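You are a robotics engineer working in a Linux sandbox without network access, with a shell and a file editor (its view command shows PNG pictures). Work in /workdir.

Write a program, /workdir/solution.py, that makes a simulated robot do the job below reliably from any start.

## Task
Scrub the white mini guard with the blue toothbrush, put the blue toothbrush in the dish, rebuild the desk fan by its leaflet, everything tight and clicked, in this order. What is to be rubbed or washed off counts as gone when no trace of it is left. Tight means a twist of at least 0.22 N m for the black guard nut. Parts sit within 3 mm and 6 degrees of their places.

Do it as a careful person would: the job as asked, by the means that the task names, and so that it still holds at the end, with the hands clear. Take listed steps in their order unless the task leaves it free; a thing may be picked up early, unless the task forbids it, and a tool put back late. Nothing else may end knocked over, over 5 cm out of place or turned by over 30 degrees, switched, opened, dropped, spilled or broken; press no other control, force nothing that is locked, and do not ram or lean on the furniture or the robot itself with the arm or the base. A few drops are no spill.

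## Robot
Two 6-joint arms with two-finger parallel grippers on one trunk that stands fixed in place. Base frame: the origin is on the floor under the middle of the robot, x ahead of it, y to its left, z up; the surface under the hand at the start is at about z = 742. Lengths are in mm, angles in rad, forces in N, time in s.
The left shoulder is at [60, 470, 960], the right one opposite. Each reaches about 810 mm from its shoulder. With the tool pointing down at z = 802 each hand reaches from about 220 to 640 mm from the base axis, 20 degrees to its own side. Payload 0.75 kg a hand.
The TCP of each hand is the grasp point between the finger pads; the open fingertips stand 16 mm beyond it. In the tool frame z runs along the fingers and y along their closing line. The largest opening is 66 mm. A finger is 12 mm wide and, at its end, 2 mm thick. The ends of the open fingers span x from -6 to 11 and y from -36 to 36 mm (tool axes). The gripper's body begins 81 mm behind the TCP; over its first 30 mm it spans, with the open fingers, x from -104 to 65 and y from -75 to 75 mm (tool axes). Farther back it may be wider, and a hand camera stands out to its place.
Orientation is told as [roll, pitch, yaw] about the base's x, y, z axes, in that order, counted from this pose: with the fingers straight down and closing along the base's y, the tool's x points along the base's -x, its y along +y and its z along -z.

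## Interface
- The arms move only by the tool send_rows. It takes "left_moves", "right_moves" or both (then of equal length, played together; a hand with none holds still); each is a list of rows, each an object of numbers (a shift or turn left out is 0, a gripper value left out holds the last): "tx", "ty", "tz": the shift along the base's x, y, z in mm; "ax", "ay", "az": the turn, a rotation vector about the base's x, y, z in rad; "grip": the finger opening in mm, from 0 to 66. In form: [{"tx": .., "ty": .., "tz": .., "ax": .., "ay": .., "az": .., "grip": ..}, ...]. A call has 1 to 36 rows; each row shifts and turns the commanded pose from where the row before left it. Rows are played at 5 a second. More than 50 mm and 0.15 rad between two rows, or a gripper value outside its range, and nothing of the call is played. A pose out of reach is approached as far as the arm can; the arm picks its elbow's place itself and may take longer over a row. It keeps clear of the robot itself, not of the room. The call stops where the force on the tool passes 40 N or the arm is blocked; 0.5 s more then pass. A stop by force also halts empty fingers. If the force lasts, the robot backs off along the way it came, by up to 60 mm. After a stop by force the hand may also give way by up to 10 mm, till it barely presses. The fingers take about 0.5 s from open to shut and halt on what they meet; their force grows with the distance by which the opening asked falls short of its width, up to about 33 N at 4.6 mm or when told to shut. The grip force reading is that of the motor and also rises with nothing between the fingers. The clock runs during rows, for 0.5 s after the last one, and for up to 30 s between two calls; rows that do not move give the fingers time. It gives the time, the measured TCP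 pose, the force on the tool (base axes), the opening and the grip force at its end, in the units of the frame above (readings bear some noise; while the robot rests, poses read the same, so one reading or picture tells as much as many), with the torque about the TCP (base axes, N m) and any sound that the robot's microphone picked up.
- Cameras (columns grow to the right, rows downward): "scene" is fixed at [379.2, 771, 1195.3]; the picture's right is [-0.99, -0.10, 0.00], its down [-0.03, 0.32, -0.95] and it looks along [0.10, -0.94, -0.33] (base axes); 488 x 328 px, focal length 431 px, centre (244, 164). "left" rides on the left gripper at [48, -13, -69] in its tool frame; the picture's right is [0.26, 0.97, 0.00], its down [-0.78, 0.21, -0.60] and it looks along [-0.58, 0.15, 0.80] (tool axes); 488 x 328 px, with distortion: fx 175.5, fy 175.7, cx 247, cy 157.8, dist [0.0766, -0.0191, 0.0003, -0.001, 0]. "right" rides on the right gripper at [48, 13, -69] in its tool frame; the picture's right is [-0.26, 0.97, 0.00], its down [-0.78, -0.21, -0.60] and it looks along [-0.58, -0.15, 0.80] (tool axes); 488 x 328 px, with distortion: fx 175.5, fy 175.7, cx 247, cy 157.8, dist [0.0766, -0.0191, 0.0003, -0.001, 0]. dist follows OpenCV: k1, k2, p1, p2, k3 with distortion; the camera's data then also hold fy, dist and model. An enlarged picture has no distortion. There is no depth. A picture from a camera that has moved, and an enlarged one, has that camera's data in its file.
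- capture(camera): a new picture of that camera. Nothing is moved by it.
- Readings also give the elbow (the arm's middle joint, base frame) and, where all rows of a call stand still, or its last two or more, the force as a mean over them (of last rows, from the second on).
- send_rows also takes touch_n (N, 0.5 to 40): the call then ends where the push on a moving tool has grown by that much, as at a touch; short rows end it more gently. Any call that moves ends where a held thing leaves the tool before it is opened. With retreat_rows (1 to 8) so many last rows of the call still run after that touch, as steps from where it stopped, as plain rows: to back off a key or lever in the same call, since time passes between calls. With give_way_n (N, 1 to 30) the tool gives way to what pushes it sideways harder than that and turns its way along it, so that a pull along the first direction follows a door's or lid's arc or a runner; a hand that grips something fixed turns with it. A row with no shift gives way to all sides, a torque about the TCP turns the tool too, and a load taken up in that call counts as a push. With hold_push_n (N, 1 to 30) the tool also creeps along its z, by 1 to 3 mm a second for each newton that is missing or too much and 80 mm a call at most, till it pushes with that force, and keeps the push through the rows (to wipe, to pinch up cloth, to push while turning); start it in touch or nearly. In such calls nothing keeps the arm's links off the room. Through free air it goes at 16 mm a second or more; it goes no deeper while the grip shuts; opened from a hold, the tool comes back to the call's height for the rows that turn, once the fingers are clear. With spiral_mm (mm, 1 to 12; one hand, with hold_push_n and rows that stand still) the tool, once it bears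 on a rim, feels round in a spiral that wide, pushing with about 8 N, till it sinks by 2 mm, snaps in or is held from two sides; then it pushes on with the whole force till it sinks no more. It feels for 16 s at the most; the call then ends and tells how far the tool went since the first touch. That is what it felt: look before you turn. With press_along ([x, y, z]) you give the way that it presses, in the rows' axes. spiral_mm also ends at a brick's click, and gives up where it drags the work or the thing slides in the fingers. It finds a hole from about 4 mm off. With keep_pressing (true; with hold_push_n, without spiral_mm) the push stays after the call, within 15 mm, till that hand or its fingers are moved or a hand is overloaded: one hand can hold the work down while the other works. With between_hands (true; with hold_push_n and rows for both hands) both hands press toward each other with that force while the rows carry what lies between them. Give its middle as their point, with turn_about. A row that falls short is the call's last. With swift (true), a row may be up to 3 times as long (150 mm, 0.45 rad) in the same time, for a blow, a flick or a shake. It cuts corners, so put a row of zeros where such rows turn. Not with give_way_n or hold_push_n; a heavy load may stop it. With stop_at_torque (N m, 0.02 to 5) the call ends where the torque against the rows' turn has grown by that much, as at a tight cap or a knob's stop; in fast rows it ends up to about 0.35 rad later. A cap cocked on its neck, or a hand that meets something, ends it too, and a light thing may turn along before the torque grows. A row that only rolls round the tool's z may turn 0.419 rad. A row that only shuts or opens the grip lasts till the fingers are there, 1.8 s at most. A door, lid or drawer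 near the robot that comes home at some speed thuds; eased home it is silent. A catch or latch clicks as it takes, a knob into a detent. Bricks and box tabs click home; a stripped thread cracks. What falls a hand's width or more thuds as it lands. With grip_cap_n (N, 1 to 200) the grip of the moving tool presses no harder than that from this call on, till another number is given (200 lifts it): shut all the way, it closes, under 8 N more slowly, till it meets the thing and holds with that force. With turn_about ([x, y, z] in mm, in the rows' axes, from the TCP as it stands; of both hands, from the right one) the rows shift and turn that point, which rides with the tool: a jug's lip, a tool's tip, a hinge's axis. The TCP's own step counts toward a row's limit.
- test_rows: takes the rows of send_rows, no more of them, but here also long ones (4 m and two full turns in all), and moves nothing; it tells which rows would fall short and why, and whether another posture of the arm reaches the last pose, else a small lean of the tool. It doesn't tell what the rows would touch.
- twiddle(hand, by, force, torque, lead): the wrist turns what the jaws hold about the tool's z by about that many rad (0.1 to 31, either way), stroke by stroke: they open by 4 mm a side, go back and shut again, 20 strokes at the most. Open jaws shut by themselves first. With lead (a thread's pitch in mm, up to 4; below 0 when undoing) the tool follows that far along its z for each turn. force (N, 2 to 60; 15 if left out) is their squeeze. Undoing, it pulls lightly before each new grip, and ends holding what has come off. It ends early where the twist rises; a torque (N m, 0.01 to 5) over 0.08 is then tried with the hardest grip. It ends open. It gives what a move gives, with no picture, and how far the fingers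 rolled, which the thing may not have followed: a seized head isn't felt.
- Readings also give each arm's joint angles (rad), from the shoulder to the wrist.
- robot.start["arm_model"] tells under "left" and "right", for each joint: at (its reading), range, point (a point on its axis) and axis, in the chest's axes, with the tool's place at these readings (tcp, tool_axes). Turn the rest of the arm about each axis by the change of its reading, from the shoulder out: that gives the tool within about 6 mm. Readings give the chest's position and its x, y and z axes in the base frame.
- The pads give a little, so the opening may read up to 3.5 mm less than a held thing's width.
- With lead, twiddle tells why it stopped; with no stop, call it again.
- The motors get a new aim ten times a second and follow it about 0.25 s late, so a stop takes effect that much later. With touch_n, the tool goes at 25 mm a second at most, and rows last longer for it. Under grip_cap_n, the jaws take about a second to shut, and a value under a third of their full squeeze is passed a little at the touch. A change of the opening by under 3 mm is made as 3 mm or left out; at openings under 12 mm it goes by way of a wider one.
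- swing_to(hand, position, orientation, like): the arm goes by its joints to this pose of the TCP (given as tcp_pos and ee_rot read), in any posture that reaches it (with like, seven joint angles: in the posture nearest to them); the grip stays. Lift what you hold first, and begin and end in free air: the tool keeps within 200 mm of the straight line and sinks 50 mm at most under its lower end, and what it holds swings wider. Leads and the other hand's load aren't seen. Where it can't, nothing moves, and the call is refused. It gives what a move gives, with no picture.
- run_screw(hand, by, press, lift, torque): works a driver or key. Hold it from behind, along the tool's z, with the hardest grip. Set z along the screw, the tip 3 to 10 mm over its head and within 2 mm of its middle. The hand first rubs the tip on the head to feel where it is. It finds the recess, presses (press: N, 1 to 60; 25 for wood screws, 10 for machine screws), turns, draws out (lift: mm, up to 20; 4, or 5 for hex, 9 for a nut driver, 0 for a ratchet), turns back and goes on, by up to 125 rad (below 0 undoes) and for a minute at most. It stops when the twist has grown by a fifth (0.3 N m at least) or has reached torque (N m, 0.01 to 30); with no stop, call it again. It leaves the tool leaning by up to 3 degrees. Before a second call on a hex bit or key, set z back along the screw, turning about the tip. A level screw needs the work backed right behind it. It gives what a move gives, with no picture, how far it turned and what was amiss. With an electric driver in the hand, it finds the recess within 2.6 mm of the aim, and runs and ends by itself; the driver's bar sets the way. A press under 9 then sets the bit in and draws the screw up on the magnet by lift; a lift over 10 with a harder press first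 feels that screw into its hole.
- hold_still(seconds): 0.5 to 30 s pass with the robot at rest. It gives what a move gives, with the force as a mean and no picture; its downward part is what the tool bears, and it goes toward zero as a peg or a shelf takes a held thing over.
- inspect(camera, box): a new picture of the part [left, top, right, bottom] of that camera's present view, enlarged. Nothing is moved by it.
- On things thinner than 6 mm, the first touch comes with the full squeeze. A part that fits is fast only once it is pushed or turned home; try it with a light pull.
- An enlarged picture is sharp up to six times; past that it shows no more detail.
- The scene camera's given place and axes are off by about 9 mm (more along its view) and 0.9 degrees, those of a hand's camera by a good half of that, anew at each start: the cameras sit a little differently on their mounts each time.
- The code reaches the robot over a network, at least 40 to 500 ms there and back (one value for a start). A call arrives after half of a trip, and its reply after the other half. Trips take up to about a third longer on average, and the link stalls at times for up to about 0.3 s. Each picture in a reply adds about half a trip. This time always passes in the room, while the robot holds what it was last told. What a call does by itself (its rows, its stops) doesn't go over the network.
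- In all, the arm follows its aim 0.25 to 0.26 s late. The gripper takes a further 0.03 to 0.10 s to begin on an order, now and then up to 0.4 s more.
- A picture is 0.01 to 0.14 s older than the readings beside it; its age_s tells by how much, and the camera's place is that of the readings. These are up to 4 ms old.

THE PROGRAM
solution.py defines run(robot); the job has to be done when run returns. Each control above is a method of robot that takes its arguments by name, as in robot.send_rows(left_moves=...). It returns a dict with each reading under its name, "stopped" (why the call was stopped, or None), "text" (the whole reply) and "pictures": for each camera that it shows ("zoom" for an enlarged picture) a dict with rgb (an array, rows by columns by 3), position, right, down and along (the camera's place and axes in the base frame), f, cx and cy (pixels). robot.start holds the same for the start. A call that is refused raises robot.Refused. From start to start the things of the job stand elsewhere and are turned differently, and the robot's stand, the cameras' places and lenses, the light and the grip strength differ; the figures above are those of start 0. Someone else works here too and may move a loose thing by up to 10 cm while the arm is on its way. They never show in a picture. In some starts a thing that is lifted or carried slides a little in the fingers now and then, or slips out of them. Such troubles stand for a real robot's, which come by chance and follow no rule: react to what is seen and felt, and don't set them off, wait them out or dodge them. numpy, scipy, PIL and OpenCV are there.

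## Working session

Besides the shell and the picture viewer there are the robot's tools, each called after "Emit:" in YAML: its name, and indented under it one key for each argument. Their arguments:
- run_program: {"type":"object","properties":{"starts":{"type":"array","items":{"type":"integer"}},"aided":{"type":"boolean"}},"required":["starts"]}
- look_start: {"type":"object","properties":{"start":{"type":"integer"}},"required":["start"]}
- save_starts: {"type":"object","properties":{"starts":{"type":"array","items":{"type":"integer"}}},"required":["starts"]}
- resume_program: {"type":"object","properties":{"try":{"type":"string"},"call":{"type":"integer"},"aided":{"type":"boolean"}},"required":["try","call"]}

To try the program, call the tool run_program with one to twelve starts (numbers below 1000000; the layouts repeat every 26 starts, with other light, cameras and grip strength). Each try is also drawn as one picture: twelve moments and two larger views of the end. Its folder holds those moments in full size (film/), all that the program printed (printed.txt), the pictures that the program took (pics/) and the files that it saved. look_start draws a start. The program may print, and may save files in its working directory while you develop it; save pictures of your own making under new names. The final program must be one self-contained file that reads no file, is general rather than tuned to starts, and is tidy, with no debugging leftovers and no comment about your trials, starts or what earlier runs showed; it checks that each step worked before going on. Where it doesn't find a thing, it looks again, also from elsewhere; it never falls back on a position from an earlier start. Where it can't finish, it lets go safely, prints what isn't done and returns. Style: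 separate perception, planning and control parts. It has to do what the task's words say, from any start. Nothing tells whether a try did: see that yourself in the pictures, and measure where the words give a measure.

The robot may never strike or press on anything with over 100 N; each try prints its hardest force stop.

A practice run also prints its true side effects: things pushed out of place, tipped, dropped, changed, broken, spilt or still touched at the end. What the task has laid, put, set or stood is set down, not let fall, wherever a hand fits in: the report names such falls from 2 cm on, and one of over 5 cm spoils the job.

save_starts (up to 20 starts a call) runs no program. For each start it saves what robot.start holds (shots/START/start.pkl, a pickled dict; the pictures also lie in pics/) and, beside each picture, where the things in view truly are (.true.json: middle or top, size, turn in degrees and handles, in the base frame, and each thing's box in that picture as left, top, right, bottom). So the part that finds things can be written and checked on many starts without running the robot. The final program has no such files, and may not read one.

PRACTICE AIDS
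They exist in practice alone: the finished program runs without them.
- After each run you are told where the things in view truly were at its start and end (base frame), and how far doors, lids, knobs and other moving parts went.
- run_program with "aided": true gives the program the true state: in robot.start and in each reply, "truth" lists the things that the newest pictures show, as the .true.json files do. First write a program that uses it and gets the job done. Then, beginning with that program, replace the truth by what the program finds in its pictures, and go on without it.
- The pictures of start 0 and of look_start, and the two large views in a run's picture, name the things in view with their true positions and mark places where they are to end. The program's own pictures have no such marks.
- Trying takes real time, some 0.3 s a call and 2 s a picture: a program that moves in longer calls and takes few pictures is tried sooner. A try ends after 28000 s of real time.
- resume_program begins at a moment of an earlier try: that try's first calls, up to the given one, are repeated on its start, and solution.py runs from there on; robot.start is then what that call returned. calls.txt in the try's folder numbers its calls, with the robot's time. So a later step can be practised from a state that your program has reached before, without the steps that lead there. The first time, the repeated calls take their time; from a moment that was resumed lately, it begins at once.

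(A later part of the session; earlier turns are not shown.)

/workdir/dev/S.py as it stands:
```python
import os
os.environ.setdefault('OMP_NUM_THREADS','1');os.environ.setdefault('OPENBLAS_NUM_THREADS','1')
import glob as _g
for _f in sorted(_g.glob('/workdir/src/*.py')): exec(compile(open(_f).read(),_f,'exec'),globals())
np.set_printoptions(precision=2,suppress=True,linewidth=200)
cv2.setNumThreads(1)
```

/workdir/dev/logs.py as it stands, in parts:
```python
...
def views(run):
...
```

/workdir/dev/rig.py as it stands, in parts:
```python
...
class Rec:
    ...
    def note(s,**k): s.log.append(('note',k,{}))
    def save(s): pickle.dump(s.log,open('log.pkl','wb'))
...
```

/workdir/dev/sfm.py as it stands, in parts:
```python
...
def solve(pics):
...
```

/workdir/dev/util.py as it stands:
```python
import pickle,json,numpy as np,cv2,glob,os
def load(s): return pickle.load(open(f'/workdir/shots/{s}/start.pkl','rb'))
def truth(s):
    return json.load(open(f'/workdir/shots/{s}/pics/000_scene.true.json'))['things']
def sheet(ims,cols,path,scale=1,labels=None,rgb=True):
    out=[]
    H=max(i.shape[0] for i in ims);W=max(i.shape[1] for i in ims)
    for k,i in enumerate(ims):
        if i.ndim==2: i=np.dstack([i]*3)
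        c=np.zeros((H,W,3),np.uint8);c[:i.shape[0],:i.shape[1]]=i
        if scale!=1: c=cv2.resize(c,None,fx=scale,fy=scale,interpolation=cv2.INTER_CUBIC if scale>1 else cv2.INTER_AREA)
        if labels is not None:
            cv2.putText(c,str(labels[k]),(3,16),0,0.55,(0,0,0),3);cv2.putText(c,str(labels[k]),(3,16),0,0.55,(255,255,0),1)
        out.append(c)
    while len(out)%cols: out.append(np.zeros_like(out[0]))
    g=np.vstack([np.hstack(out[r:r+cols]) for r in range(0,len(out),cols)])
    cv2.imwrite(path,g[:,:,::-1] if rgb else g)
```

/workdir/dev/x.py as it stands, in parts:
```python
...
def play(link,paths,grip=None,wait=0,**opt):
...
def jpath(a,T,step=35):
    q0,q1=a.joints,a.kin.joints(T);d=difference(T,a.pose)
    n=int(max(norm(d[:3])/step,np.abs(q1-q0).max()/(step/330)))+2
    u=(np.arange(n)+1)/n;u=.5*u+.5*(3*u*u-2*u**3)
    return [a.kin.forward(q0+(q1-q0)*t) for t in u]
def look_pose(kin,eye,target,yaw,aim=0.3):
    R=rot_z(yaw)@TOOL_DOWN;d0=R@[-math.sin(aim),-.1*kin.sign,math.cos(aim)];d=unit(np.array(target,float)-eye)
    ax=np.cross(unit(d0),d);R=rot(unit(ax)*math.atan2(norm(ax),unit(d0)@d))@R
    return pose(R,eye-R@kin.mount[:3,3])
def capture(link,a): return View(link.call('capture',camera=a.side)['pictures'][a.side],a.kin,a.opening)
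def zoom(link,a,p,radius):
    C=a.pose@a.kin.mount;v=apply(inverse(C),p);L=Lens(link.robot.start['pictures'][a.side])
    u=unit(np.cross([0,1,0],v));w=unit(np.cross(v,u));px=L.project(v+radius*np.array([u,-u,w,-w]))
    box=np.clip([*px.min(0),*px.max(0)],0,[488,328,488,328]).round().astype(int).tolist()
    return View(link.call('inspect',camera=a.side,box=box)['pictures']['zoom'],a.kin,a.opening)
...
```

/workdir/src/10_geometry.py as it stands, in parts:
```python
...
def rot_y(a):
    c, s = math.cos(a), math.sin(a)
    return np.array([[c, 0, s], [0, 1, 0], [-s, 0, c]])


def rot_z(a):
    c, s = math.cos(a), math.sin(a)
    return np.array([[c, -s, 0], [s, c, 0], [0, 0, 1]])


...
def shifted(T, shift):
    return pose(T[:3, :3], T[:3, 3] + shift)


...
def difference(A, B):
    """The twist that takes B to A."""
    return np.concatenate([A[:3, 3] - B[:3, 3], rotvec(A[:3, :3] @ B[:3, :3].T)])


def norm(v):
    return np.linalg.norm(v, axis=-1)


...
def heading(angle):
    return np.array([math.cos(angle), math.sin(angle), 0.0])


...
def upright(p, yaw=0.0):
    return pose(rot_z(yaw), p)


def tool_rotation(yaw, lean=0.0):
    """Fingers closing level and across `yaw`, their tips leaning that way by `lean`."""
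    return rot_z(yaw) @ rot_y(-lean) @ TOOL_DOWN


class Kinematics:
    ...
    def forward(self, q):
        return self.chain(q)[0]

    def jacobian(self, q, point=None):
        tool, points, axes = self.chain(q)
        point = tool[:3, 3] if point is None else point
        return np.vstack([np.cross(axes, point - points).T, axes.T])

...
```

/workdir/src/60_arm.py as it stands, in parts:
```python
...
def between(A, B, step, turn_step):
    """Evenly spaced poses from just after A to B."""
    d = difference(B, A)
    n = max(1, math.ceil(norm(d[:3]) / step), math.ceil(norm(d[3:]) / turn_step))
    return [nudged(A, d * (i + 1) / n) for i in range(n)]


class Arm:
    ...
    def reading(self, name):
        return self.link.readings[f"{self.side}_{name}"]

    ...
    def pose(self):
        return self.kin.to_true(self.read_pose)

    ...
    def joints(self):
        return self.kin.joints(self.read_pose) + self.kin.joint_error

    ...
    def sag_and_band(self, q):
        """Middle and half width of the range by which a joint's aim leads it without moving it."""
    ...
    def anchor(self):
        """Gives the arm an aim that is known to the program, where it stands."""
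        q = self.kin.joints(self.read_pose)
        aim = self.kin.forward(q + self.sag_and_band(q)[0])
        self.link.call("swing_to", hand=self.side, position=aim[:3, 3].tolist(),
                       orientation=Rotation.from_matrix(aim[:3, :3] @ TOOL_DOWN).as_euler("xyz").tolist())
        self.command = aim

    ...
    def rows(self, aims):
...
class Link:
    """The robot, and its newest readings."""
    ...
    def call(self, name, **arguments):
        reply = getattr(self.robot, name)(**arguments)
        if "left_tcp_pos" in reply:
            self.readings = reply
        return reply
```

```bash
cd /workdir; cat >> dev/x.py <<'E'
def resume(robot,run):
    link=Link(Rec(robot));arms={h:Arm(link,h) for h in SIDES}
    L=pickle.load(open(S._g.glob(f'/workdir/runs/{run}*/log.pkl')[0],'rb'))
    link.robot.start=dict(link.robot.start,pictures=L[0][2]['pictures'])
    for n,k,r in L:
        if n=='note' and 'cal' in k:
            for h,(a,b) in k['cal'].items(): arms[h].kin.joint_error,arms[h].kin.mount_error=a,b
    link.robot.note(cal={h:(a.kin.joint_error,a.kin.mount_error) for h,a in arms.items()})
    link.call('hold_still',seconds=.5)
    for a in arms.values(): a.anchor()
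    return link,arms['left'],arms['right']
def settle(a,T,tol=.6,n=10,log=None):
    before=None
    for i in range(n):
        e=difference(T,a.pose)
        if log is not None: log.append(e)
        if norm(e[:3])<tol and norm(e[3:])<.015: break
        q=a.joints;sag,band=a.sag_and_band(q)
        W=np.array([1,1,1,60,60,60])[:,None];J=a.kin.jacobian(q)*W
        dq=np.linalg.solve(J.T@J+np.diag([120,60,60,10,10,10])**2*(norm(e[:3])<2.5),J.T@(e*W[:,0]))
        lead=a.kin.joints(a.command)+a.kin.joint_error-q-sag
        s=np.sign(dq)*(np.abs(dq)*norm(J.T)>.15)
        new=np.where(s!=0,s*np.maximum(s*lead+.08*band,.55*band)+dq,lead*.7)
        aim=a.kin.forward(q+sag+new-a.kin.joint_error)
        a.link.call('send_rows',**{a.side+'_moves':[r for _,r in a.rows([aim])]});a.command=aim
        a.lead=np.clip(new/band,-1,1)
    return i,difference(T,a.pose)
def line(a,T,step=15,**k): return play(a.link,{a:between(a.pose,T,step,step/250)},**k)
def grip(a,w,**k):
    r=a.link.call('send_rows',**{a.side+'_moves':[{'grip':w},{},{}]},**k);print('grip',w,a.opening,a.reading('finger_force'),r['stopped']);return r
def thing(link,name,r=None):
    r=r or link.call('capture',camera='scene')
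    return [(t['centre'],t['yaw'],t['tilt'],{k:v for k,v in t.items() if k not in('name','centre','yaw','tilt','size')}) for t in r['truth'] if t['name']==name and 'centre' in t]
def extra(r): return [l for l in r['text'].split('\n') if not l.startswith(('left_','right_','chest','time')) and 'allow a turn' not in l]
E
cat > solution.py <<'E'
import sys;sys.path.insert(0,'/workdir/dev')
from x import *
def run(robot):
    link,L,R=resume(robot,'008')
    B=upright([476.5,-304.8,744],math.radians(1));G=np.array([374,61,745.])
    g=pose(tool_rotation(0,.45),[-6,0,23])@pose(p=[-2,0,-8]);T=B@g
    play(link,{R:jpath(R,shifted(T,[0,-30,160])),L:jpath(L,look_pose(L.kin,np.array([380,300,1000.]),G,-1.57))},grip=30)
    line(R,shifted(T,[0,0,25]));print(settle(R,shifted(T,[0,0,25])));line(R,T,6);print(settle(R,T))
    grip(R,0);line(R,shifted(T,[0,0,30]),8);print(thing(link,'blue toothbrush'))
    line(R,shifted(T,[0,-20,200]),25)
    link.robot.note(name='held');capture(link,R)
    def at(p,az=1.05,tilt=.3): return pose(rot_z(az)@rot_y(tilt),p)@pose(p=[-92,0,-3])@g
    p0=G+60*heading(.3)
    play(link,{R:jpath(R,at(p0+[0,0,190]))})
    line(R,at(p0+[0,0,10]));print(settle(R,at(p0+[0,0,10])));print('call',sum(n!='note' for n,_,_ in link.robot.log)-1)
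    link.robot.note(name='dust');zoom(link,L,G,90)
    for k,(depth,n) in enumerate([(1,1),(3,1),(5,1),(8,1),(5,3)]):
        a=.3+k*.45;P=lambda r,z:at(G+r*heading(a)+[0,0,z])
        line(R,P(45,8));line(R,P(45,-depth),3)
        path=(between(P(45,-depth),P(72,-depth),7,1)+between(P(72,-depth),P(45,-depth),7,1))*n
        r=play(link,{R:path});print(depth,difference(R.pose,P(45,0)),R.reading('ft_force'),extra(r),thing(link,'blue toothbrush'),thing(link,'white mini guard'))
        zoom(link,L,G+60*heading(a),50)
        line(R,P(45,15))
    line(R,P(-20,100));zoom(link,L,G,90);capture(link,R)
    link.robot.save()
E
```

```text
(no output)
```

Emit:
run_program:
  starts: [14]
  aided: true

```text
start 14: the program ran to its end; ended at 79 s after 67 calls; force stops 0; side effects: sf brush is still touched; picture: runs/009_start14/film.png
truly, at the start (base frame, mm): blue toothbrush middle [474.0, -308.0, 759.0], turned -179.0 degrees; white mini guard middle [372.0, 59.0, 769.0], turned -15.0 degrees; dish top [325.0, -221.0, 746.0], turned -90.0 degrees; teal front guard middle [675.0, -211.0, 765.0], turned -180.0 degrees; black guard nut middle [643.0, 171.0, 749.0], turned -83.0 degrees; yellow impeller middle [624.0, 33.0, 762.0], turned 115.0 degrees; orange rim cap middle [529.0, -155.0, 750.0], turned 61.0 degrees; orange rim cap middle [405.0, -120.0, 750.0], turned -88.0 degrees; dish middle [325.0, -221.0, 748.0], turned -90.0 degrees; yellow shaft cap middle [368.0, 251.0, 753.0], turned 90.0 degrees; brass thumb nut middle [315.0, 250.0, 749.0], turned 90.0 degrees; brush rest middle [445.0, -308.0, 752.0], turned -89.0 degrees; white thermal fuse middle [368.0, 306.0, 754.0], turned -90.0 degrees; front motor shield middle [450.0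, 281.0, 756.0], turned -90.0 degrees; brass thumb nut middle [315.0, 302.0, 749.0], turned 90.0 degrees; rotor middle [565.0, 271.0, 820.0], turned 90.0 degrees
truly, at the end (base frame, mm): blue toothbrush middle [341.0, -29.0, 883.0], turned -119.0 degrees; white mini guard middle [376.0, 63.0, 769.0], turned -11.0 degrees; dish top [325.0, -221.0, 746.0], turned -90.0 degrees; teal front guard middle [675.0, -211.0, 765.0], turned -180.0 degrees; black guard nut middle [643.0, 171.0, 749.0], turned -83.0 degrees; yellow impeller middle [624.0, 33.0, 762.0], turned 115.0 degrees; orange rim cap middle [529.0, -155.0, 750.0], turned 61.0 degrees; orange rim cap middle [405.0, -120.0, 750.0], turned -88.0 degrees; yellow shaft cap middle [368.0, 251.0, 753.0], turned 90.0 degrees; front motor shield middle [450.0, 281.0, 756.0], turned -90.0 degrees; white thermal fuse middle [368.0, 306.0, 754.0], turned -90.0 degrees; brass thumb nut middle [315.0, 250.0, 749.0], turned 90.0 degrees; brass thumb nut middle [315.0, 302.0, 749.0], turned 90.0 degrees; dish middle [325.0, -221.0, 748.0], turned -90.0 degrees; black capacitor middle [377.0, 368.0, 757.0], turned -90.0 degrees; rotor middle [565.0, 271.0, 820.0], turned 90.0 degrees
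(6, array([ 0.19,  0.43,  0.12,  0.  , -0.  ,  0.  ]))
(3, array([ 0.1 ,  0.19,  0.42,  0.01,  0.  , -0.  ]))
grip 0 11.2 31.8 None
[([473.0, -306.0, 788.0], -179.0, 180, {'foot_top_z': [774.0, 802.0]})]
(6, array([-0.32,  0.13,  0.34,  0.  , -0.  ,  0.  ]))
call 28
1 [ 1.03 -0.34 -1.12  0.    0.   -0.  ] [3.8, 4.6, -1.9] [] [([375.0, 1.0, 782.0], -120.0, 166, {'foot_top_z': [746.0, 818.0]})] [([374.0, 56.0, 769.0], -9.0, 0, {'foot_top_z': [742.0, 796.0]})]
3 [ 0.86 -0.78 -2.9  -0.   -0.   -0.  ] [3.8, 5.7, -0.2] [] [([364.0, 18.0, 780.0], -120.0, 167, {'foot_top_z': [746.0, 814.0]})] [([377.0, 58.0, 769.0], -8.0, 0, {'foot_top_z': [742.0, 796.0]})]
5 [-0.88 -0.72 -5.41 -0.    0.    0.  ] [2.2, 4.8, -1.8] [] [([346.0, 29.0, 778.0], -120.0, 169, {'foot_top_z': [746.0, 810.0]})] [([377.0, 61.0, 769.0], -9.0, 0, {'foot_top_z': [742.0, 796.0]})]
8 [-0.15 -0.31 -6.67 -0.   -0.    0.  ] [2.4, 4.0, -2.2] [] [([328.0, 33.0, 777.0], -120.0, 170, {'foot_top_z': [748.0, 807.0]})] [([376.0, 63.0, 769.0], -11.0, 0, {'foot_top_z': [742.0, 796.0]})]
5 [ 0.12 -0.07 -5.58 -0.    0.   -0.  ] [2.9, 5.7, -2.2] [] [([309.0, 27.0, 779.0], -120.0, 170, {'foot_top_z': [749.0, 809.0]})] [([376.0, 63.0, 769.0], -11.0, 0, {'foot_top_z': [742.0, 796.0]})]
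```

```bash
cd /workdir/dev; cat > show.py <<'E'
from logs import *
import sys
V,K,L=views(sys.argv[1]);sel=eval('list(enumerate(V))['+(sys.argv[2] if len(sys.argv)>2 else ':')+']')
sheet([v.rgb for i,v in sel],int(sys.argv[3]) if len(sys.argv)>3 else 3,'../v/a.png',labels=[f'{i} {v.name}' for i,v in sel],scale=float(sys.argv[4]) if len(sys.argv)>4 else 1)
E
python3 show.py 009
```

```text
(no output)
```

View /workdir/v/a.png

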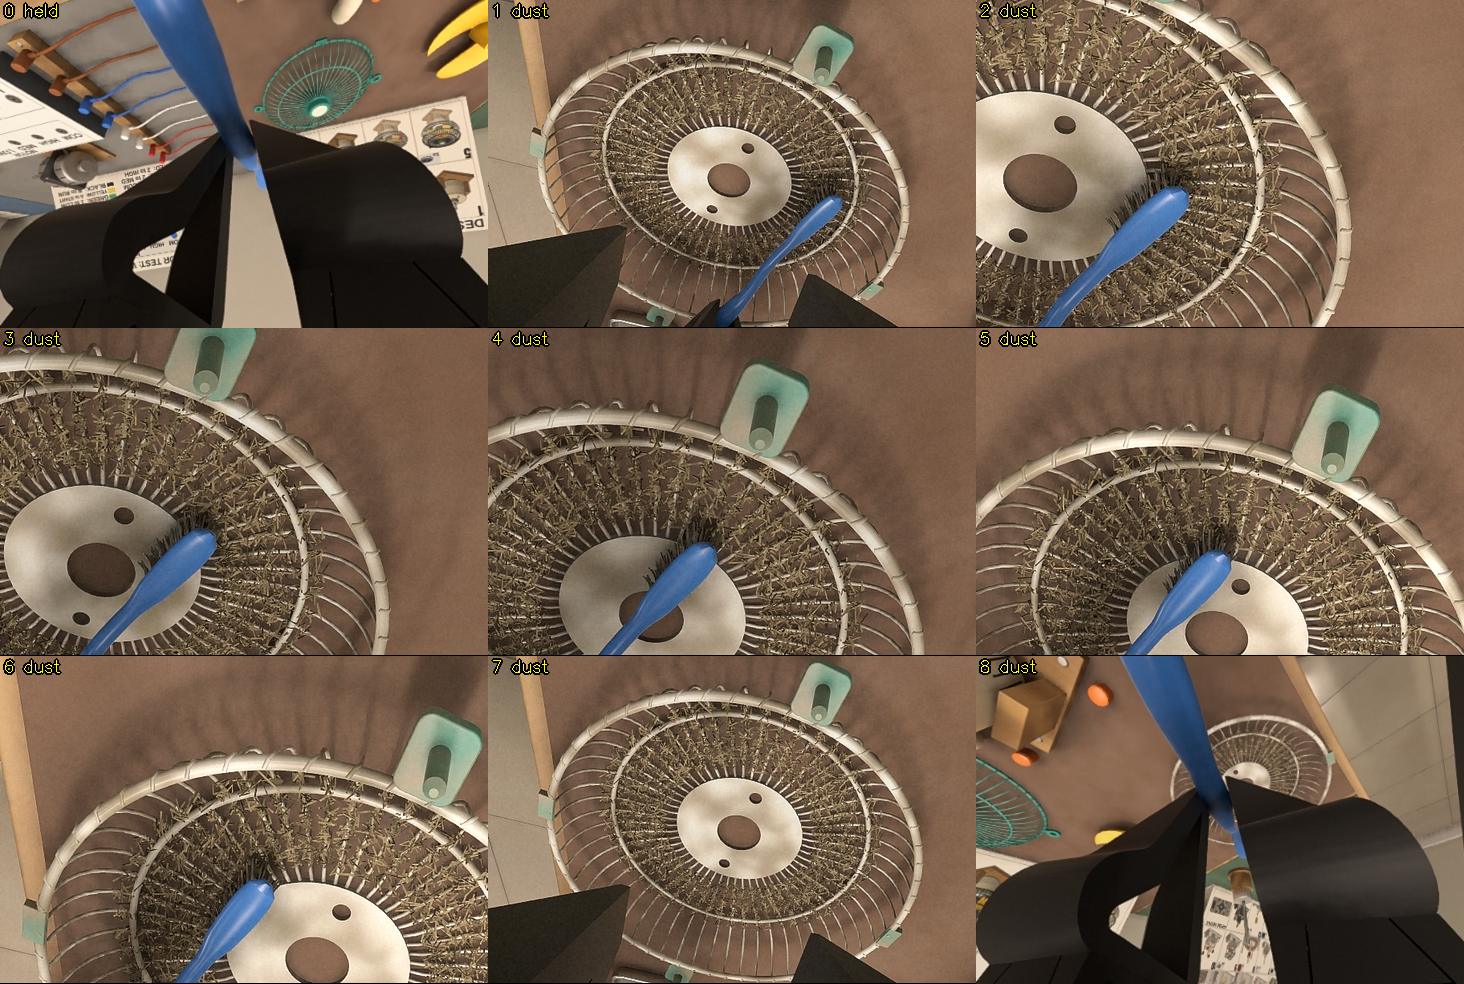

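```bash
cd /workdir && ls -la . src dev runs && wc -l src/* dev/*.py
```

```text
.:
total 44
drwxr-xr-x  9 agent agent 4096 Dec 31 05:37 .
drwxr-xr-x 22 root  root  4096 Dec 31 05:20 ..
drwxr-xr-x  3 agent agent 4096 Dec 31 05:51 dev
drwxr-xr-x  2 agent agent 4096 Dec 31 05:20 pics
drwxr-xr-x 13 agent agent 4096 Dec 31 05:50 runs
drwxr-xr-x 42 agent agent 4096 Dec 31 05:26 shots
-rw-r--r--  1 agent agent 1545 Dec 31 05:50 solution.py
drwxr-xr-x  2 agent agent 4096 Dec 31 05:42 src
drwxr-xr-x  3 agent agent 4096 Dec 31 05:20 start0
drwxr-xr-x  2 agent agent 4096 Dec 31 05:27 v

dev:
total 72
drwxr-xr-x 3 agent agent 4096 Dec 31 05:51 .
drwxr-xr-x 9 agent agent 4096 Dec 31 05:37 ..
-rw-r--r-- 1 agent agent  304 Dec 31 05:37 S.py
drwxr-xr-x 2 agent agent 4096 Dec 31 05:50 __pycache__
-rw-r--r-- 1 agent agent 1015 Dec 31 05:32 an1.py
-rw-r--r-- 1 agent agent  983 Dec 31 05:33 an2.py
-rw-r--r-- 1 agent agent 2100 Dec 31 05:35 an3.py
-rw-r--r-- 1 agent agent  638 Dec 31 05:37 an4.py
-rw-r--r-- 1 agent agent 1125 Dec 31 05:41 an5.py
-rw-r--r-- 1 agent agent 2790 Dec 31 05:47 an6.py
-rw-r--r-- 1 agent agent 2313 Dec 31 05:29 kin.py
-rw-r--r-- 1 agent agent 2155 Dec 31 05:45 logs.py
-rw-r--r-- 1 agent agent 1458 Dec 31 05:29 rig.py
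-rw-r--r-- 1 agent agent 4078 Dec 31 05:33 sfm.py
-rw-r--r-- 1 agent agent  310 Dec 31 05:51 show.py
-rw-r--r-- 1 agent agent  969 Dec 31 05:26 util.py
-rw-r--r-- 1 agent agent 5229 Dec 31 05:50 x.py

runs:
total 52
drwxr-xr-x 13 agent agent 4096 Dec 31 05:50 .
drwxr-xr-x  9 agent agent 4096 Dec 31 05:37 ..
drwxr-xr-x  3 agent agent 4096 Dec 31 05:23 002_start1
drwxr-xr-x  4 agent agent 4096 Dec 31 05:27 004_start1
drwxr-xr-x  4 agent agent 4096 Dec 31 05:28 005_start1
drwxr-xr-x  4 agent agent 4096 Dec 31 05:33 006_start0
drwxr-xr-x  4 agent agent 4096 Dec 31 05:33 006_start1
drwxr-xr-x  4 agent agent 4096 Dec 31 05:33 006_start2
drwxr-xr-x  4 agent agent 4096 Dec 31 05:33 006_start3
drwxr-xr-x  4 agent agent 4096 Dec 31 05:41 007_start0
drwxr-xr-x  4 agent agent 4096 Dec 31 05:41 007_start3
drwxr-xr-x  4 agent agent 4096 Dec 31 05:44 008_start14
drwxr-xr-x  4 agent agent 4096 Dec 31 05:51 009_start14

src:
total 36
drwxr-xr-x 2 agent agent 4096 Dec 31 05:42 .
drwxr-xr-x 9 agent agent 4096 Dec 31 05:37 ..
-rw-r--r-- 1 agent agent  265 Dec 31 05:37 00_head.py
-rw-r--r-- 1 agent agent 5039 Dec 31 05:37 10_geometry.py
-rw-r--r-- 1 agent agent 8647 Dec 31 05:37 20_views.py
-rw-r--r-- 1 agent agent 3492 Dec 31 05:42 60_arm.py
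   11 src/00_head.py
  160 src/10_geometry.py
  174 src/20_views.py
   98 src/60_arm.py
    6 dev/S.py
   20 dev/an1.py
   16 dev/an2.py
   35 dev/an3.py
   13 dev/an4.py
   20 dev/an5.py
   32 dev/an6.py
   45 dev/kin.py
   36 dev/logs.py
   31 dev/rig.py
   72 dev/sfm.py
    4 dev/show.py
   17 dev/util.py
   85 dev/x.py
  875 total
```

```bash
cd /workdir && cat src/00_head.py src/10_geometry.py src/20_views.py src/60_arm.py
```

```text
"""Scrub the white guard, put the toothbrush in the dish and rebuild the desk fan."""

import math

import cv2
import numpy as np
from scipy import ndimage, sparse
from scipy.sparse.csgraph import connected_components
from scipy.spatial.transform import Rotation


# ======================================================================
# Geometry and arm kinematics
# ======================================================================

UP = np.array([0.0, 0.0, 1.0])
TOOL_DOWN = np.diag([-1.0, 1.0, -1.0])
SIDES = ("left", "right")
TABLE_Z = 742.0


def rot_y(a):
    c, s = math.cos(a), math.sin(a)
    return np.array([[c, 0, s], [0, 1, 0], [-s, 0, c]])


def rot_z(a):
    c, s = math.cos(a), math.sin(a)
    return np.array([[c, -s, 0], [s, c, 0], [0, 0, 1]])


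def rot(vector):
    return cv2.Rodrigues(np.array(vector, float))[0]


def rotvec(R):
    return Rotation.from_matrix(R).as_rotvec()


def pose(R=None, p=(0, 0, 0)):
    T = np.eye(4)
    if R is not None:
        T[:3, :3] = R
    T[:3, 3] = p
    return T


def inverse(T):
    return pose(T[:3, :3].T, -T[:3, :3].T @ T[:3, 3])


def apply(T, points):
    return np.asarray(points, float) @ T[:3, :3].T + T[:3, 3]


def shifted(T, shift):
    return pose(T[:3, :3], T[:3, 3] + shift)


def nudged(T, twist):
    """T shifted by twist[:3] and turned about its own origin by twist[3:], in base axes."""
    return pose(rot(twist[3:]) @ T[:3, :3], T[:3, 3] + twist[:3])


def difference(A, B):
    """The twist that takes B to A."""
    return np.concatenate([A[:3, 3] - B[:3, 3], rotvec(A[:3, :3] @ B[:3, :3].T)])


def norm(v):
    return np.linalg.norm(v, axis=-1)


def unit(v):
    v = np.asarray(v, float)
    return v / np.maximum(np.linalg.norm(v, axis=-1, keepdims=True), 1e-9)


def wrap(angle, period=2 * math.pi):
    return (angle + period / 2) % period - period / 2


def heading(angle):
    return np.array([math.cos(angle), math.sin(angle), 0.0])


def bearing(v):
    return math.atan2(v[1], v[0])


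def yaw_of(T):
    return bearing(T[:3, 0])


def tilt_of(T):
    return math.acos(np.clip(T[2, 2], -1, 1))


def upright(p, yaw=0.0):
    return pose(rot_z(yaw), p)


def tool_rotation(yaw, lean=0.0):
    """Fingers closing level and across `yaw`, their tips leaning that way by `lean`."""
    return rot_z(yaw) @ rot_y(-lean) @ TOOL_DOWN


class Kinematics:
    """One arm: its nominal chain, and the joint and camera errors that calibration finds."""

    UPPER_ARM, ELBOW_SET, FOREARM, HAND = 305.85, 0.19595, 300.0, 199.8
    LOW = np.array([-3.05, -1.81, 0.04, -3.05, -1.83, -3.05])
    HIGH = np.array([3.05, 1.22, 3.10, 3.05, 2.19, 3.05])
    CAMERA_MOUNT = {"left": ([-0.5437, -0.4182, 1.2640], [47.7, -12.7, -68.7]),
                    "right": ([-0.4483, -0.5823, 1.7591], [47.7, 12.7, -68.7])}

    def __init__(self, side):
        self.sign = 1 if side == "right" else -1
        self.shoulder = np.array([60.0, -470.0 * self.sign, 960.0])
        turn, place = self.CAMERA_MOUNT[side]
        self.nominal_mount = pose(rot(turn), place)
        self.joint_error = np.zeros(6)
        self.mount_error = np.zeros(6)

    @property
    def mount(self):
        return nudged(self.nominal_mount, self.mount_error)

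    def chain(self, q):
        """The tool pose, and a point on and the direction of each joint axis."""
        s = self.sign
        waist = rot_z(s * q[0])
        elbow = self.shoulder + waist @ rot_y(q[1] + self.ELBOW_SET)[:, 2] * self.UPPER_ARM
        forearm = waist @ rot_y(q[1] + q[2])
        wrist = elbow + forearm[:, 2] * self.FOREARM
        rolled = forearm @ rot_z(s * q[3])
        tool = rolled @ rot_y(q[4]) @ rot_z(s * q[5])
        points = np.array([self.shoulder, self.shoulder, elbow, wrist, wrist, wrist])
        axes = np.array([s * UP, waist[:, 1], waist[:, 1], s * forearm[:, 2], rolled[:, 1], s * tool[:, 2]])
        return pose(tool, wrist + tool[:, 2] * self.HAND), points, axes

    def forward(self, q):
        return self.chain(q)[0]

    def jacobian(self, q, point=None):
        tool, points, axes = self.chain(q)
        point = tool[:3, 3] if point is None else point
        return np.vstack([np.cross(axes, point - points).T, axes.T])

    def stretch(self, T):
        """Distance from the shoulder to the wrist at this tool pose."""
        return norm(T[:3, 3] - T[:3, 2] * self.HAND - self.shoulder)

    def joints(self, T):
        """Joint angles for a tool pose; out of reach, those of the stretched arm."""
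        s, a, b = self.sign, self.UPPER_ARM, self.FOREARM
        w = T[:3, 3] - T[:3, 2] * self.HAND - self.shoulder
        bend = math.acos(max(-1.0, min(1.0, (w @ w - a * a - b * b) / (2 * a * b))))
        lift = math.atan2(math.hypot(w[0], w[1]), w[2]) - math.atan2(b * math.sin(bend), a + b * math.cos(bend))
        M = (rot_z(bearing(w)) @ rot_y(lift + bend)).T @ T[:3, :3]
        return np.array([s * bearing(w), lift - self.ELBOW_SET, bend + self.ELBOW_SET,
                         s * math.atan2(M[1, 2], M[0, 2]), math.acos(max(-1.0, min(1.0, M[2, 2]))),
                         s * math.atan2(M[2, 1], -M[2, 0])])

    def to_true(self, read):
        return self.forward(self.joints(read) + self.joint_error)

    def to_read(self, true):
        return self.forward(self.joints(true) - self.joint_error)


# ======================================================================
# Perception: pictures and self-calibration
# ======================================================================

class Lens:
    """Maps between rays in a camera's frame and pixel indices."""

    def __init__(self, picture):
        self.focal = np.array([picture["f"], picture.get("fy", picture["f"])], float)
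        self.centre = np.array([picture["cx"], picture["cy"]], float) - 0.5
        self.dist = np.array(picture["dist"], float) if picture.get("dist") is not None else None
        self.size = np.array(picture["rgb"].shape[1::-1])

    def project(self, v):
        n = v[..., :2] / np.maximum(v[..., 2:], 1e-3)
        if self.dist is not None:
            k1, k2, p1, p2, _ = self.dist
            x, y = np.clip(n[..., 0], -3, 3), np.clip(n[..., 1], -3, 3)
            r2 = np.minimum(x * x + y * y, 3.5)
            n = n * (1 + k1 * r2 + k2 * r2 * r2)[..., None] + np.stack(
                [2 * p1 * x * y + p2 * (r2 + 2 * x * x), p1 * (r2 + 2 * y * y) + 2 * p2 * x * y], -1)
        return n * self.focal + self.centre

    def rays(self, pixels):
        n = (np.asarray(pixels, float).reshape(-1, 2) - self.centre) / self.focal
        if self.dist is not None and len(n):
            n = cv2.undistortPointsIter(n[:, None], np.eye(3), self.dist, None, None, (3, 50, 1e-9))[:, 0]
        return np.column_stack([n, np.ones(len(n))])


class View:
    """A hand camera's picture, placed by the calibrated kinematics of its arm."""

    def __init__(self, picture, kin, opening):
        self.rgb = np.ascontiguousarray(picture["rgb"], np.uint8)
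        self.lens = Lens(picture)
        self.kin = kin
        self.opening = opening
        u, _, vt = np.linalg.svd(np.array([picture["right"], picture["down"], picture["along"]], float).T)
        self.read_joints = kin.joints(pose(u @ vt, picture["position"]) @ inverse(kin.nominal_mount))
        self.place()

    def place(self, reading_noise=0.0):
        self.joints = self.read_joints + self.kin.joint_error + reading_noise
        self.tool = self.kin.forward(self.joints)
        self.camera = self.tool @ self.kin.mount
        self.eye = self.camera[:3, 3]

    def to_camera(self, points):
        return (np.asarray(points, float) - self.eye) @ self.camera[:3, :3]

    def project(self, points):
        return self.lens.project(self.to_camera(points))

    def directions(self, pixels):
        return unit(self.lens.rays(pixels) @ self.camera[:3, :3].T)

    def on_level(self, pixels, z):
        """Where the rays through these pixels meet the height z."""
        d = self.directions(pixels)
        return self.eye + d * ((z - self.eye[2]) / np.minimum(d[:, 2:], -1e-3))


def view_features(view):
    grey = cv2.cvtColor(view.rgb, cv2.COLOR_RGB2GRAY)
    sift = cv2.SIFT_create(900, contrastThreshold=0.015, enable_precise_upscale=True)
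    keys, descriptors = sift.detectAndCompute(grey, view.clear_of_fingers().astype(np.uint8))
    if len(keys) < 2:
        return np.zeros((0, 3)), np.zeros((0, 128), np.float32)
    return view.lens.rays([k.pt for k in keys]), np.sqrt(descriptors / descriptors.sum(1, keepdims=True))


def match_features(first, second):
    """Index pairs of the features that two views share."""
    if min(len(first[0]), len(second[0])) < 20:
        return []
    likeness = first[1] @ second[1].T
    rows = np.arange(len(likeness))
    best = likeness.argmax(1)
    mutual = likeness.argmax(0)[best] == rows
    nearest = 1 - likeness[rows, best]
    likeness[rows, best] = 0
    a = np.flatnonzero(mutual & (nearest < 0.55 * (1 - likeness.max(1))))
    if len(a) < 18:
        return []
    _, fits = cv2.findEssentialMat(first[0][a, :2], second[0][best[a], :2], np.eye(3), cv2.RANSAC, 0.99, 0.004, 300)
    if fits is None or fits.sum() < 15:
        return []
    return [(i, best[i]) for i in a[fits[:, 0] > 0]]


def feature_tracks(views):
    """Scene points seen in several views: first guesses, and (view, point, x, y) for each sighting."""
    features = [view_features(v) for v in views]
    first = np.cumsum([0] + [len(f[0]) for f in features])
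    links = np.array([(first[i] + a, first[j] + b) for i in range(len(views)) for j in range(i)
                      for a, b in match_features(features[i], features[j])]).reshape(-1, 2)
    graph = sparse.coo_matrix((np.ones(len(links)), links.T), shape=(first[-1], first[-1]))
    labels = connected_components(graph, directed=False)[1]
    rays = np.vstack([f[0] for f in features])
    owner = np.repeat(np.arange(len(views)), np.diff(first))
    points, sightings = [], []
    for label in np.flatnonzero(np.bincount(labels) >= 3):
        members = np.flatnonzero(labels == label)
        if len(set(owner[members])) < max(3, len(members) - 1):
            continue
        eyes = np.array([views[i].eye for i in owner[members]])
        along = unit([views[owner[m]].camera[:3, :3] @ rays[m] for m in members])
        across = np.eye(3) - along[:, :, None] * along[:, None, :]
        if np.linalg.eigvalsh(across.sum(0))[0] < 0.02:
            continue
        point = np.linalg.solve(across.sum(0), np.einsum("nij,nj->i", across, eyes))
        if (unit(point - eyes) * along).sum(1).min() > math.cos(0.2):
            sightings += [(owner[m], len(points), *rays[m, :2]) for m in members]
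            points.append(point)
    return np.array(points), np.array(sightings)


JOINT_ERROR_SPREAD = [0.02, 0.01, 0.02, 0.06, 0.04, 0.06]
MOUNT_ERROR_SPREAD = [5.0, 5.0, 5.0, 0.008, 0.008, 0.008]
READING_NOISE = 0.0005


def calibrate(views, arms):
    """Bundle adjustment of both arms' joint offsets and camera mounts.

    Returns the standard deviation, in mm, that is left in the cameras' places on the hands.
    """
    points, sightings = feature_tracks(views)
    if len(points) < 50:
        return math.inf
    vi, pi, seen = sightings[:, 0].astype(int), sightings[:, 1].astype(int), sightings[:, 2:]
    n, shared = len(views), 12 * len(arms)
    noise = np.zeros((n, 6))
    prior = 1 / np.array((JOINT_ERROR_SPREAD + MOUNT_ERROR_SPREAD) * len(arms) + [READING_NOISE] * 6 * n) ** 2
    focal = np.array([v.lens.focal[0] for v in views])[vi]
    rows = np.arange(len(vi) + 1)
    for iteration in range(22):
        chain = np.zeros((n, 6, len(prior)))
        for i, view in enumerate(views):
            k = 12 * arms.index(view.kin)
            moves = view.kin.jacobian(view.joints, view.eye)
            chain[i, :, k:k + 6] = chain[i, :, shared + 6 * i:shared + 6 * i + 6] = moves
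            chain[i, :3, k + 6:k + 9] = chain[i, 3:, k + 9:k + 12] = view.tool[:3, :3]
        chain = chain.reshape(6 * n, -1)
        cameras = np.array([v.camera for v in views])[vi]
        reach = points[pi] - cameras[:, :3, 3]
        local = np.einsum("nji,nj->ni", cameras[:, :3, :3], reach)
        depth = np.maximum(local[:, 2:], 20.0)
        miss = (local[:, :2] / depth - seen) * focal[:, None]
        weight = 1 / np.sqrt(1 + (norm(miss) / max(0.4, 15 * 0.7 ** iteration)) ** 2) / 0.25
        slope = np.concatenate([np.tile(np.eye(2), (len(vi), 1, 1)), -(local[:, :2] / depth)[:, :, None]], 2)
        by_point = slope @ cameras[:, :3, :3].transpose(0, 2, 1) * (focal * weight / depth[:, 0])[:, None, None]
        by_camera = np.concatenate([-by_point, np.cross(by_point, reach[:, None, :])], 2)
        A = sparse.bsr_matrix((by_camera, vi, rows), shape=(2 * len(vi), 6 * n))
        B = sparse.bsr_matrix((by_point, pi, rows), shape=(2 * len(vi), 3 * len(points)))
        blocks = np.tile(1e-5 * np.eye(3), (len(points), 1, 1))
        np.add.at(blocks, pi, by_point.transpose(0, 2, 1) @ by_point)
        spread = sparse.bsr_matrix((np.linalg.inv(blocks), rows[:len(points)], rows[:len(points) + 1]))
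        r = (miss * weight[:, None]).ravel()
        coupling = A.T @ B
        H = chain.T @ (A.T @ A - coupling @ spread @ coupling.T).toarray() @ chain + np.diag(prior)
        now = np.concatenate([np.r_[a.joint_error, a.mount_error] for a in arms] + [noise.ravel()])
        step = -np.linalg.solve(H, chain.T @ (A.T @ r - coupling @ (spread @ (B.T @ r))) + prior * now)
        points -= (spread @ (B.T @ r + coupling.T @ (chain @ step))).reshape(-1, 3)
        noise += step[shared:].reshape(n, 6)
        for arm, change in zip(arms, step[:shared].reshape(-1, 2, 6)):
            arm.joint_error = arm.joint_error + change[0]
            arm.mount_error = arm.mount_error + change[1]
        for view, jitter in zip(views, noise):
            view.place(jitter)
    return float(np.sqrt(np.diag(np.linalg.inv(H))[:shared].reshape(-1, 12)[:, 6:9].max()))


# ======================================================================
# Control: the arms
# ======================================================================

class Trouble(Exception):
    """A step did not go as planned; it may be tried again."""


def between(A, B, step, turn_step):
    """Evenly spaced poses from just after A to B."""
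    d = difference(B, A)
    n = max(1, math.ceil(norm(d[:3]) / step), math.ceil(norm(d[3:]) / turn_step))
    return [nudged(A, d * (i + 1) / n) for i in range(n)]


class Arm:
    """Moves one hand in true poses, making up for its joints' sag and friction."""

    MAX_ROWS = 36

    def __init__(self, link, side):
        self.link, self.side = link, side
        self.kin = Kinematics(side)
        self.command = None
        self.lead = np.zeros(6)
        self.trim = np.zeros(6)

    def reading(self, name):
        return self.link.readings[f"{self.side}_{name}"]

    @property
    def read_pose(self):
        return pose(Rotation.from_euler("xyz", self.reading("ee_rot")).as_matrix() @ TOOL_DOWN,
                    self.reading("tcp_pos"))

    @property
    def pose(self):
        return self.kin.to_true(self.read_pose)

    @property
    def joints(self):
        return self.kin.joints(self.read_pose) + self.kin.joint_error

    @property
    def opening(self):
        return self.reading("gripper_width")

    def sag_and_band(self, q):
        """Middle and half width of the range by which a joint's aim leads it without moving it."""
        tool, points, axes = self.kin.chain(q)
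        masses = (0.8 * (points[1] + 0.7 * (points[2] - points[1])) + 0.75 * (points[2] + 0.62 * (points[3] - points[2]))
                  + 0.85 * (points[3] + 75 * tool[:3, 2]) - 2.4 * points[1])
        load = np.cross(masses, -9.81 * UP) @ axes[1] / 1000
        return (np.array([0, -2.8 * load, -6, 0, 0, 0]) / 1000,
                np.array([2, 2 * load + 0.5, 8, 3, 4, 2]) / 1000)

    def anchor(self):
        """Gives the arm an aim that is known to the program, where it stands."""
        q = self.kin.joints(self.read_pose)
        aim = self.kin.forward(q + self.sag_and_band(q)[0])
        self.link.call("swing_to", hand=self.side, position=aim[:3, 3].tolist(),
                       orientation=Rotation.from_matrix(aim[:3, :3] @ TOOL_DOWN).as_euler("xyz").tolist())
        self.command = aim

    def aims(self, path):
        """Commanded poses that make the hand follow these true poses."""
        out, before = [], self.joints
        for T in path:
            q = self.kin.joints(T)
            sag, band = self.sag_and_band(q)
            self.lead = np.clip(self.lead + (q - before) / 0.001, -1, 1)
            out.append(self.kin.forward(q - self.kin.joint_error + sag + 0.7 * band * self.lead + self.trim))
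            before = q
        return out

    def rows(self, aims):
        out, before = [], self.command
        for aim in aims:
            for T in between(before, aim, 48.0, 0.145):
                out.append((T, dict(zip(("tx", "ty", "tz", "ax", "ay", "az"), difference(T, before).tolist()))))
                before = T
        return out


class Link:
    """The robot, and its newest readings."""

    def __init__(self, robot):
        self.robot = robot
        self.readings = dict(robot.start)

    def call(self, name, **arguments):
        reply = getattr(self.robot, name)(**arguments)
        if "left_tcp_pos" in reply:
            self.readings = reply
        return reply
```

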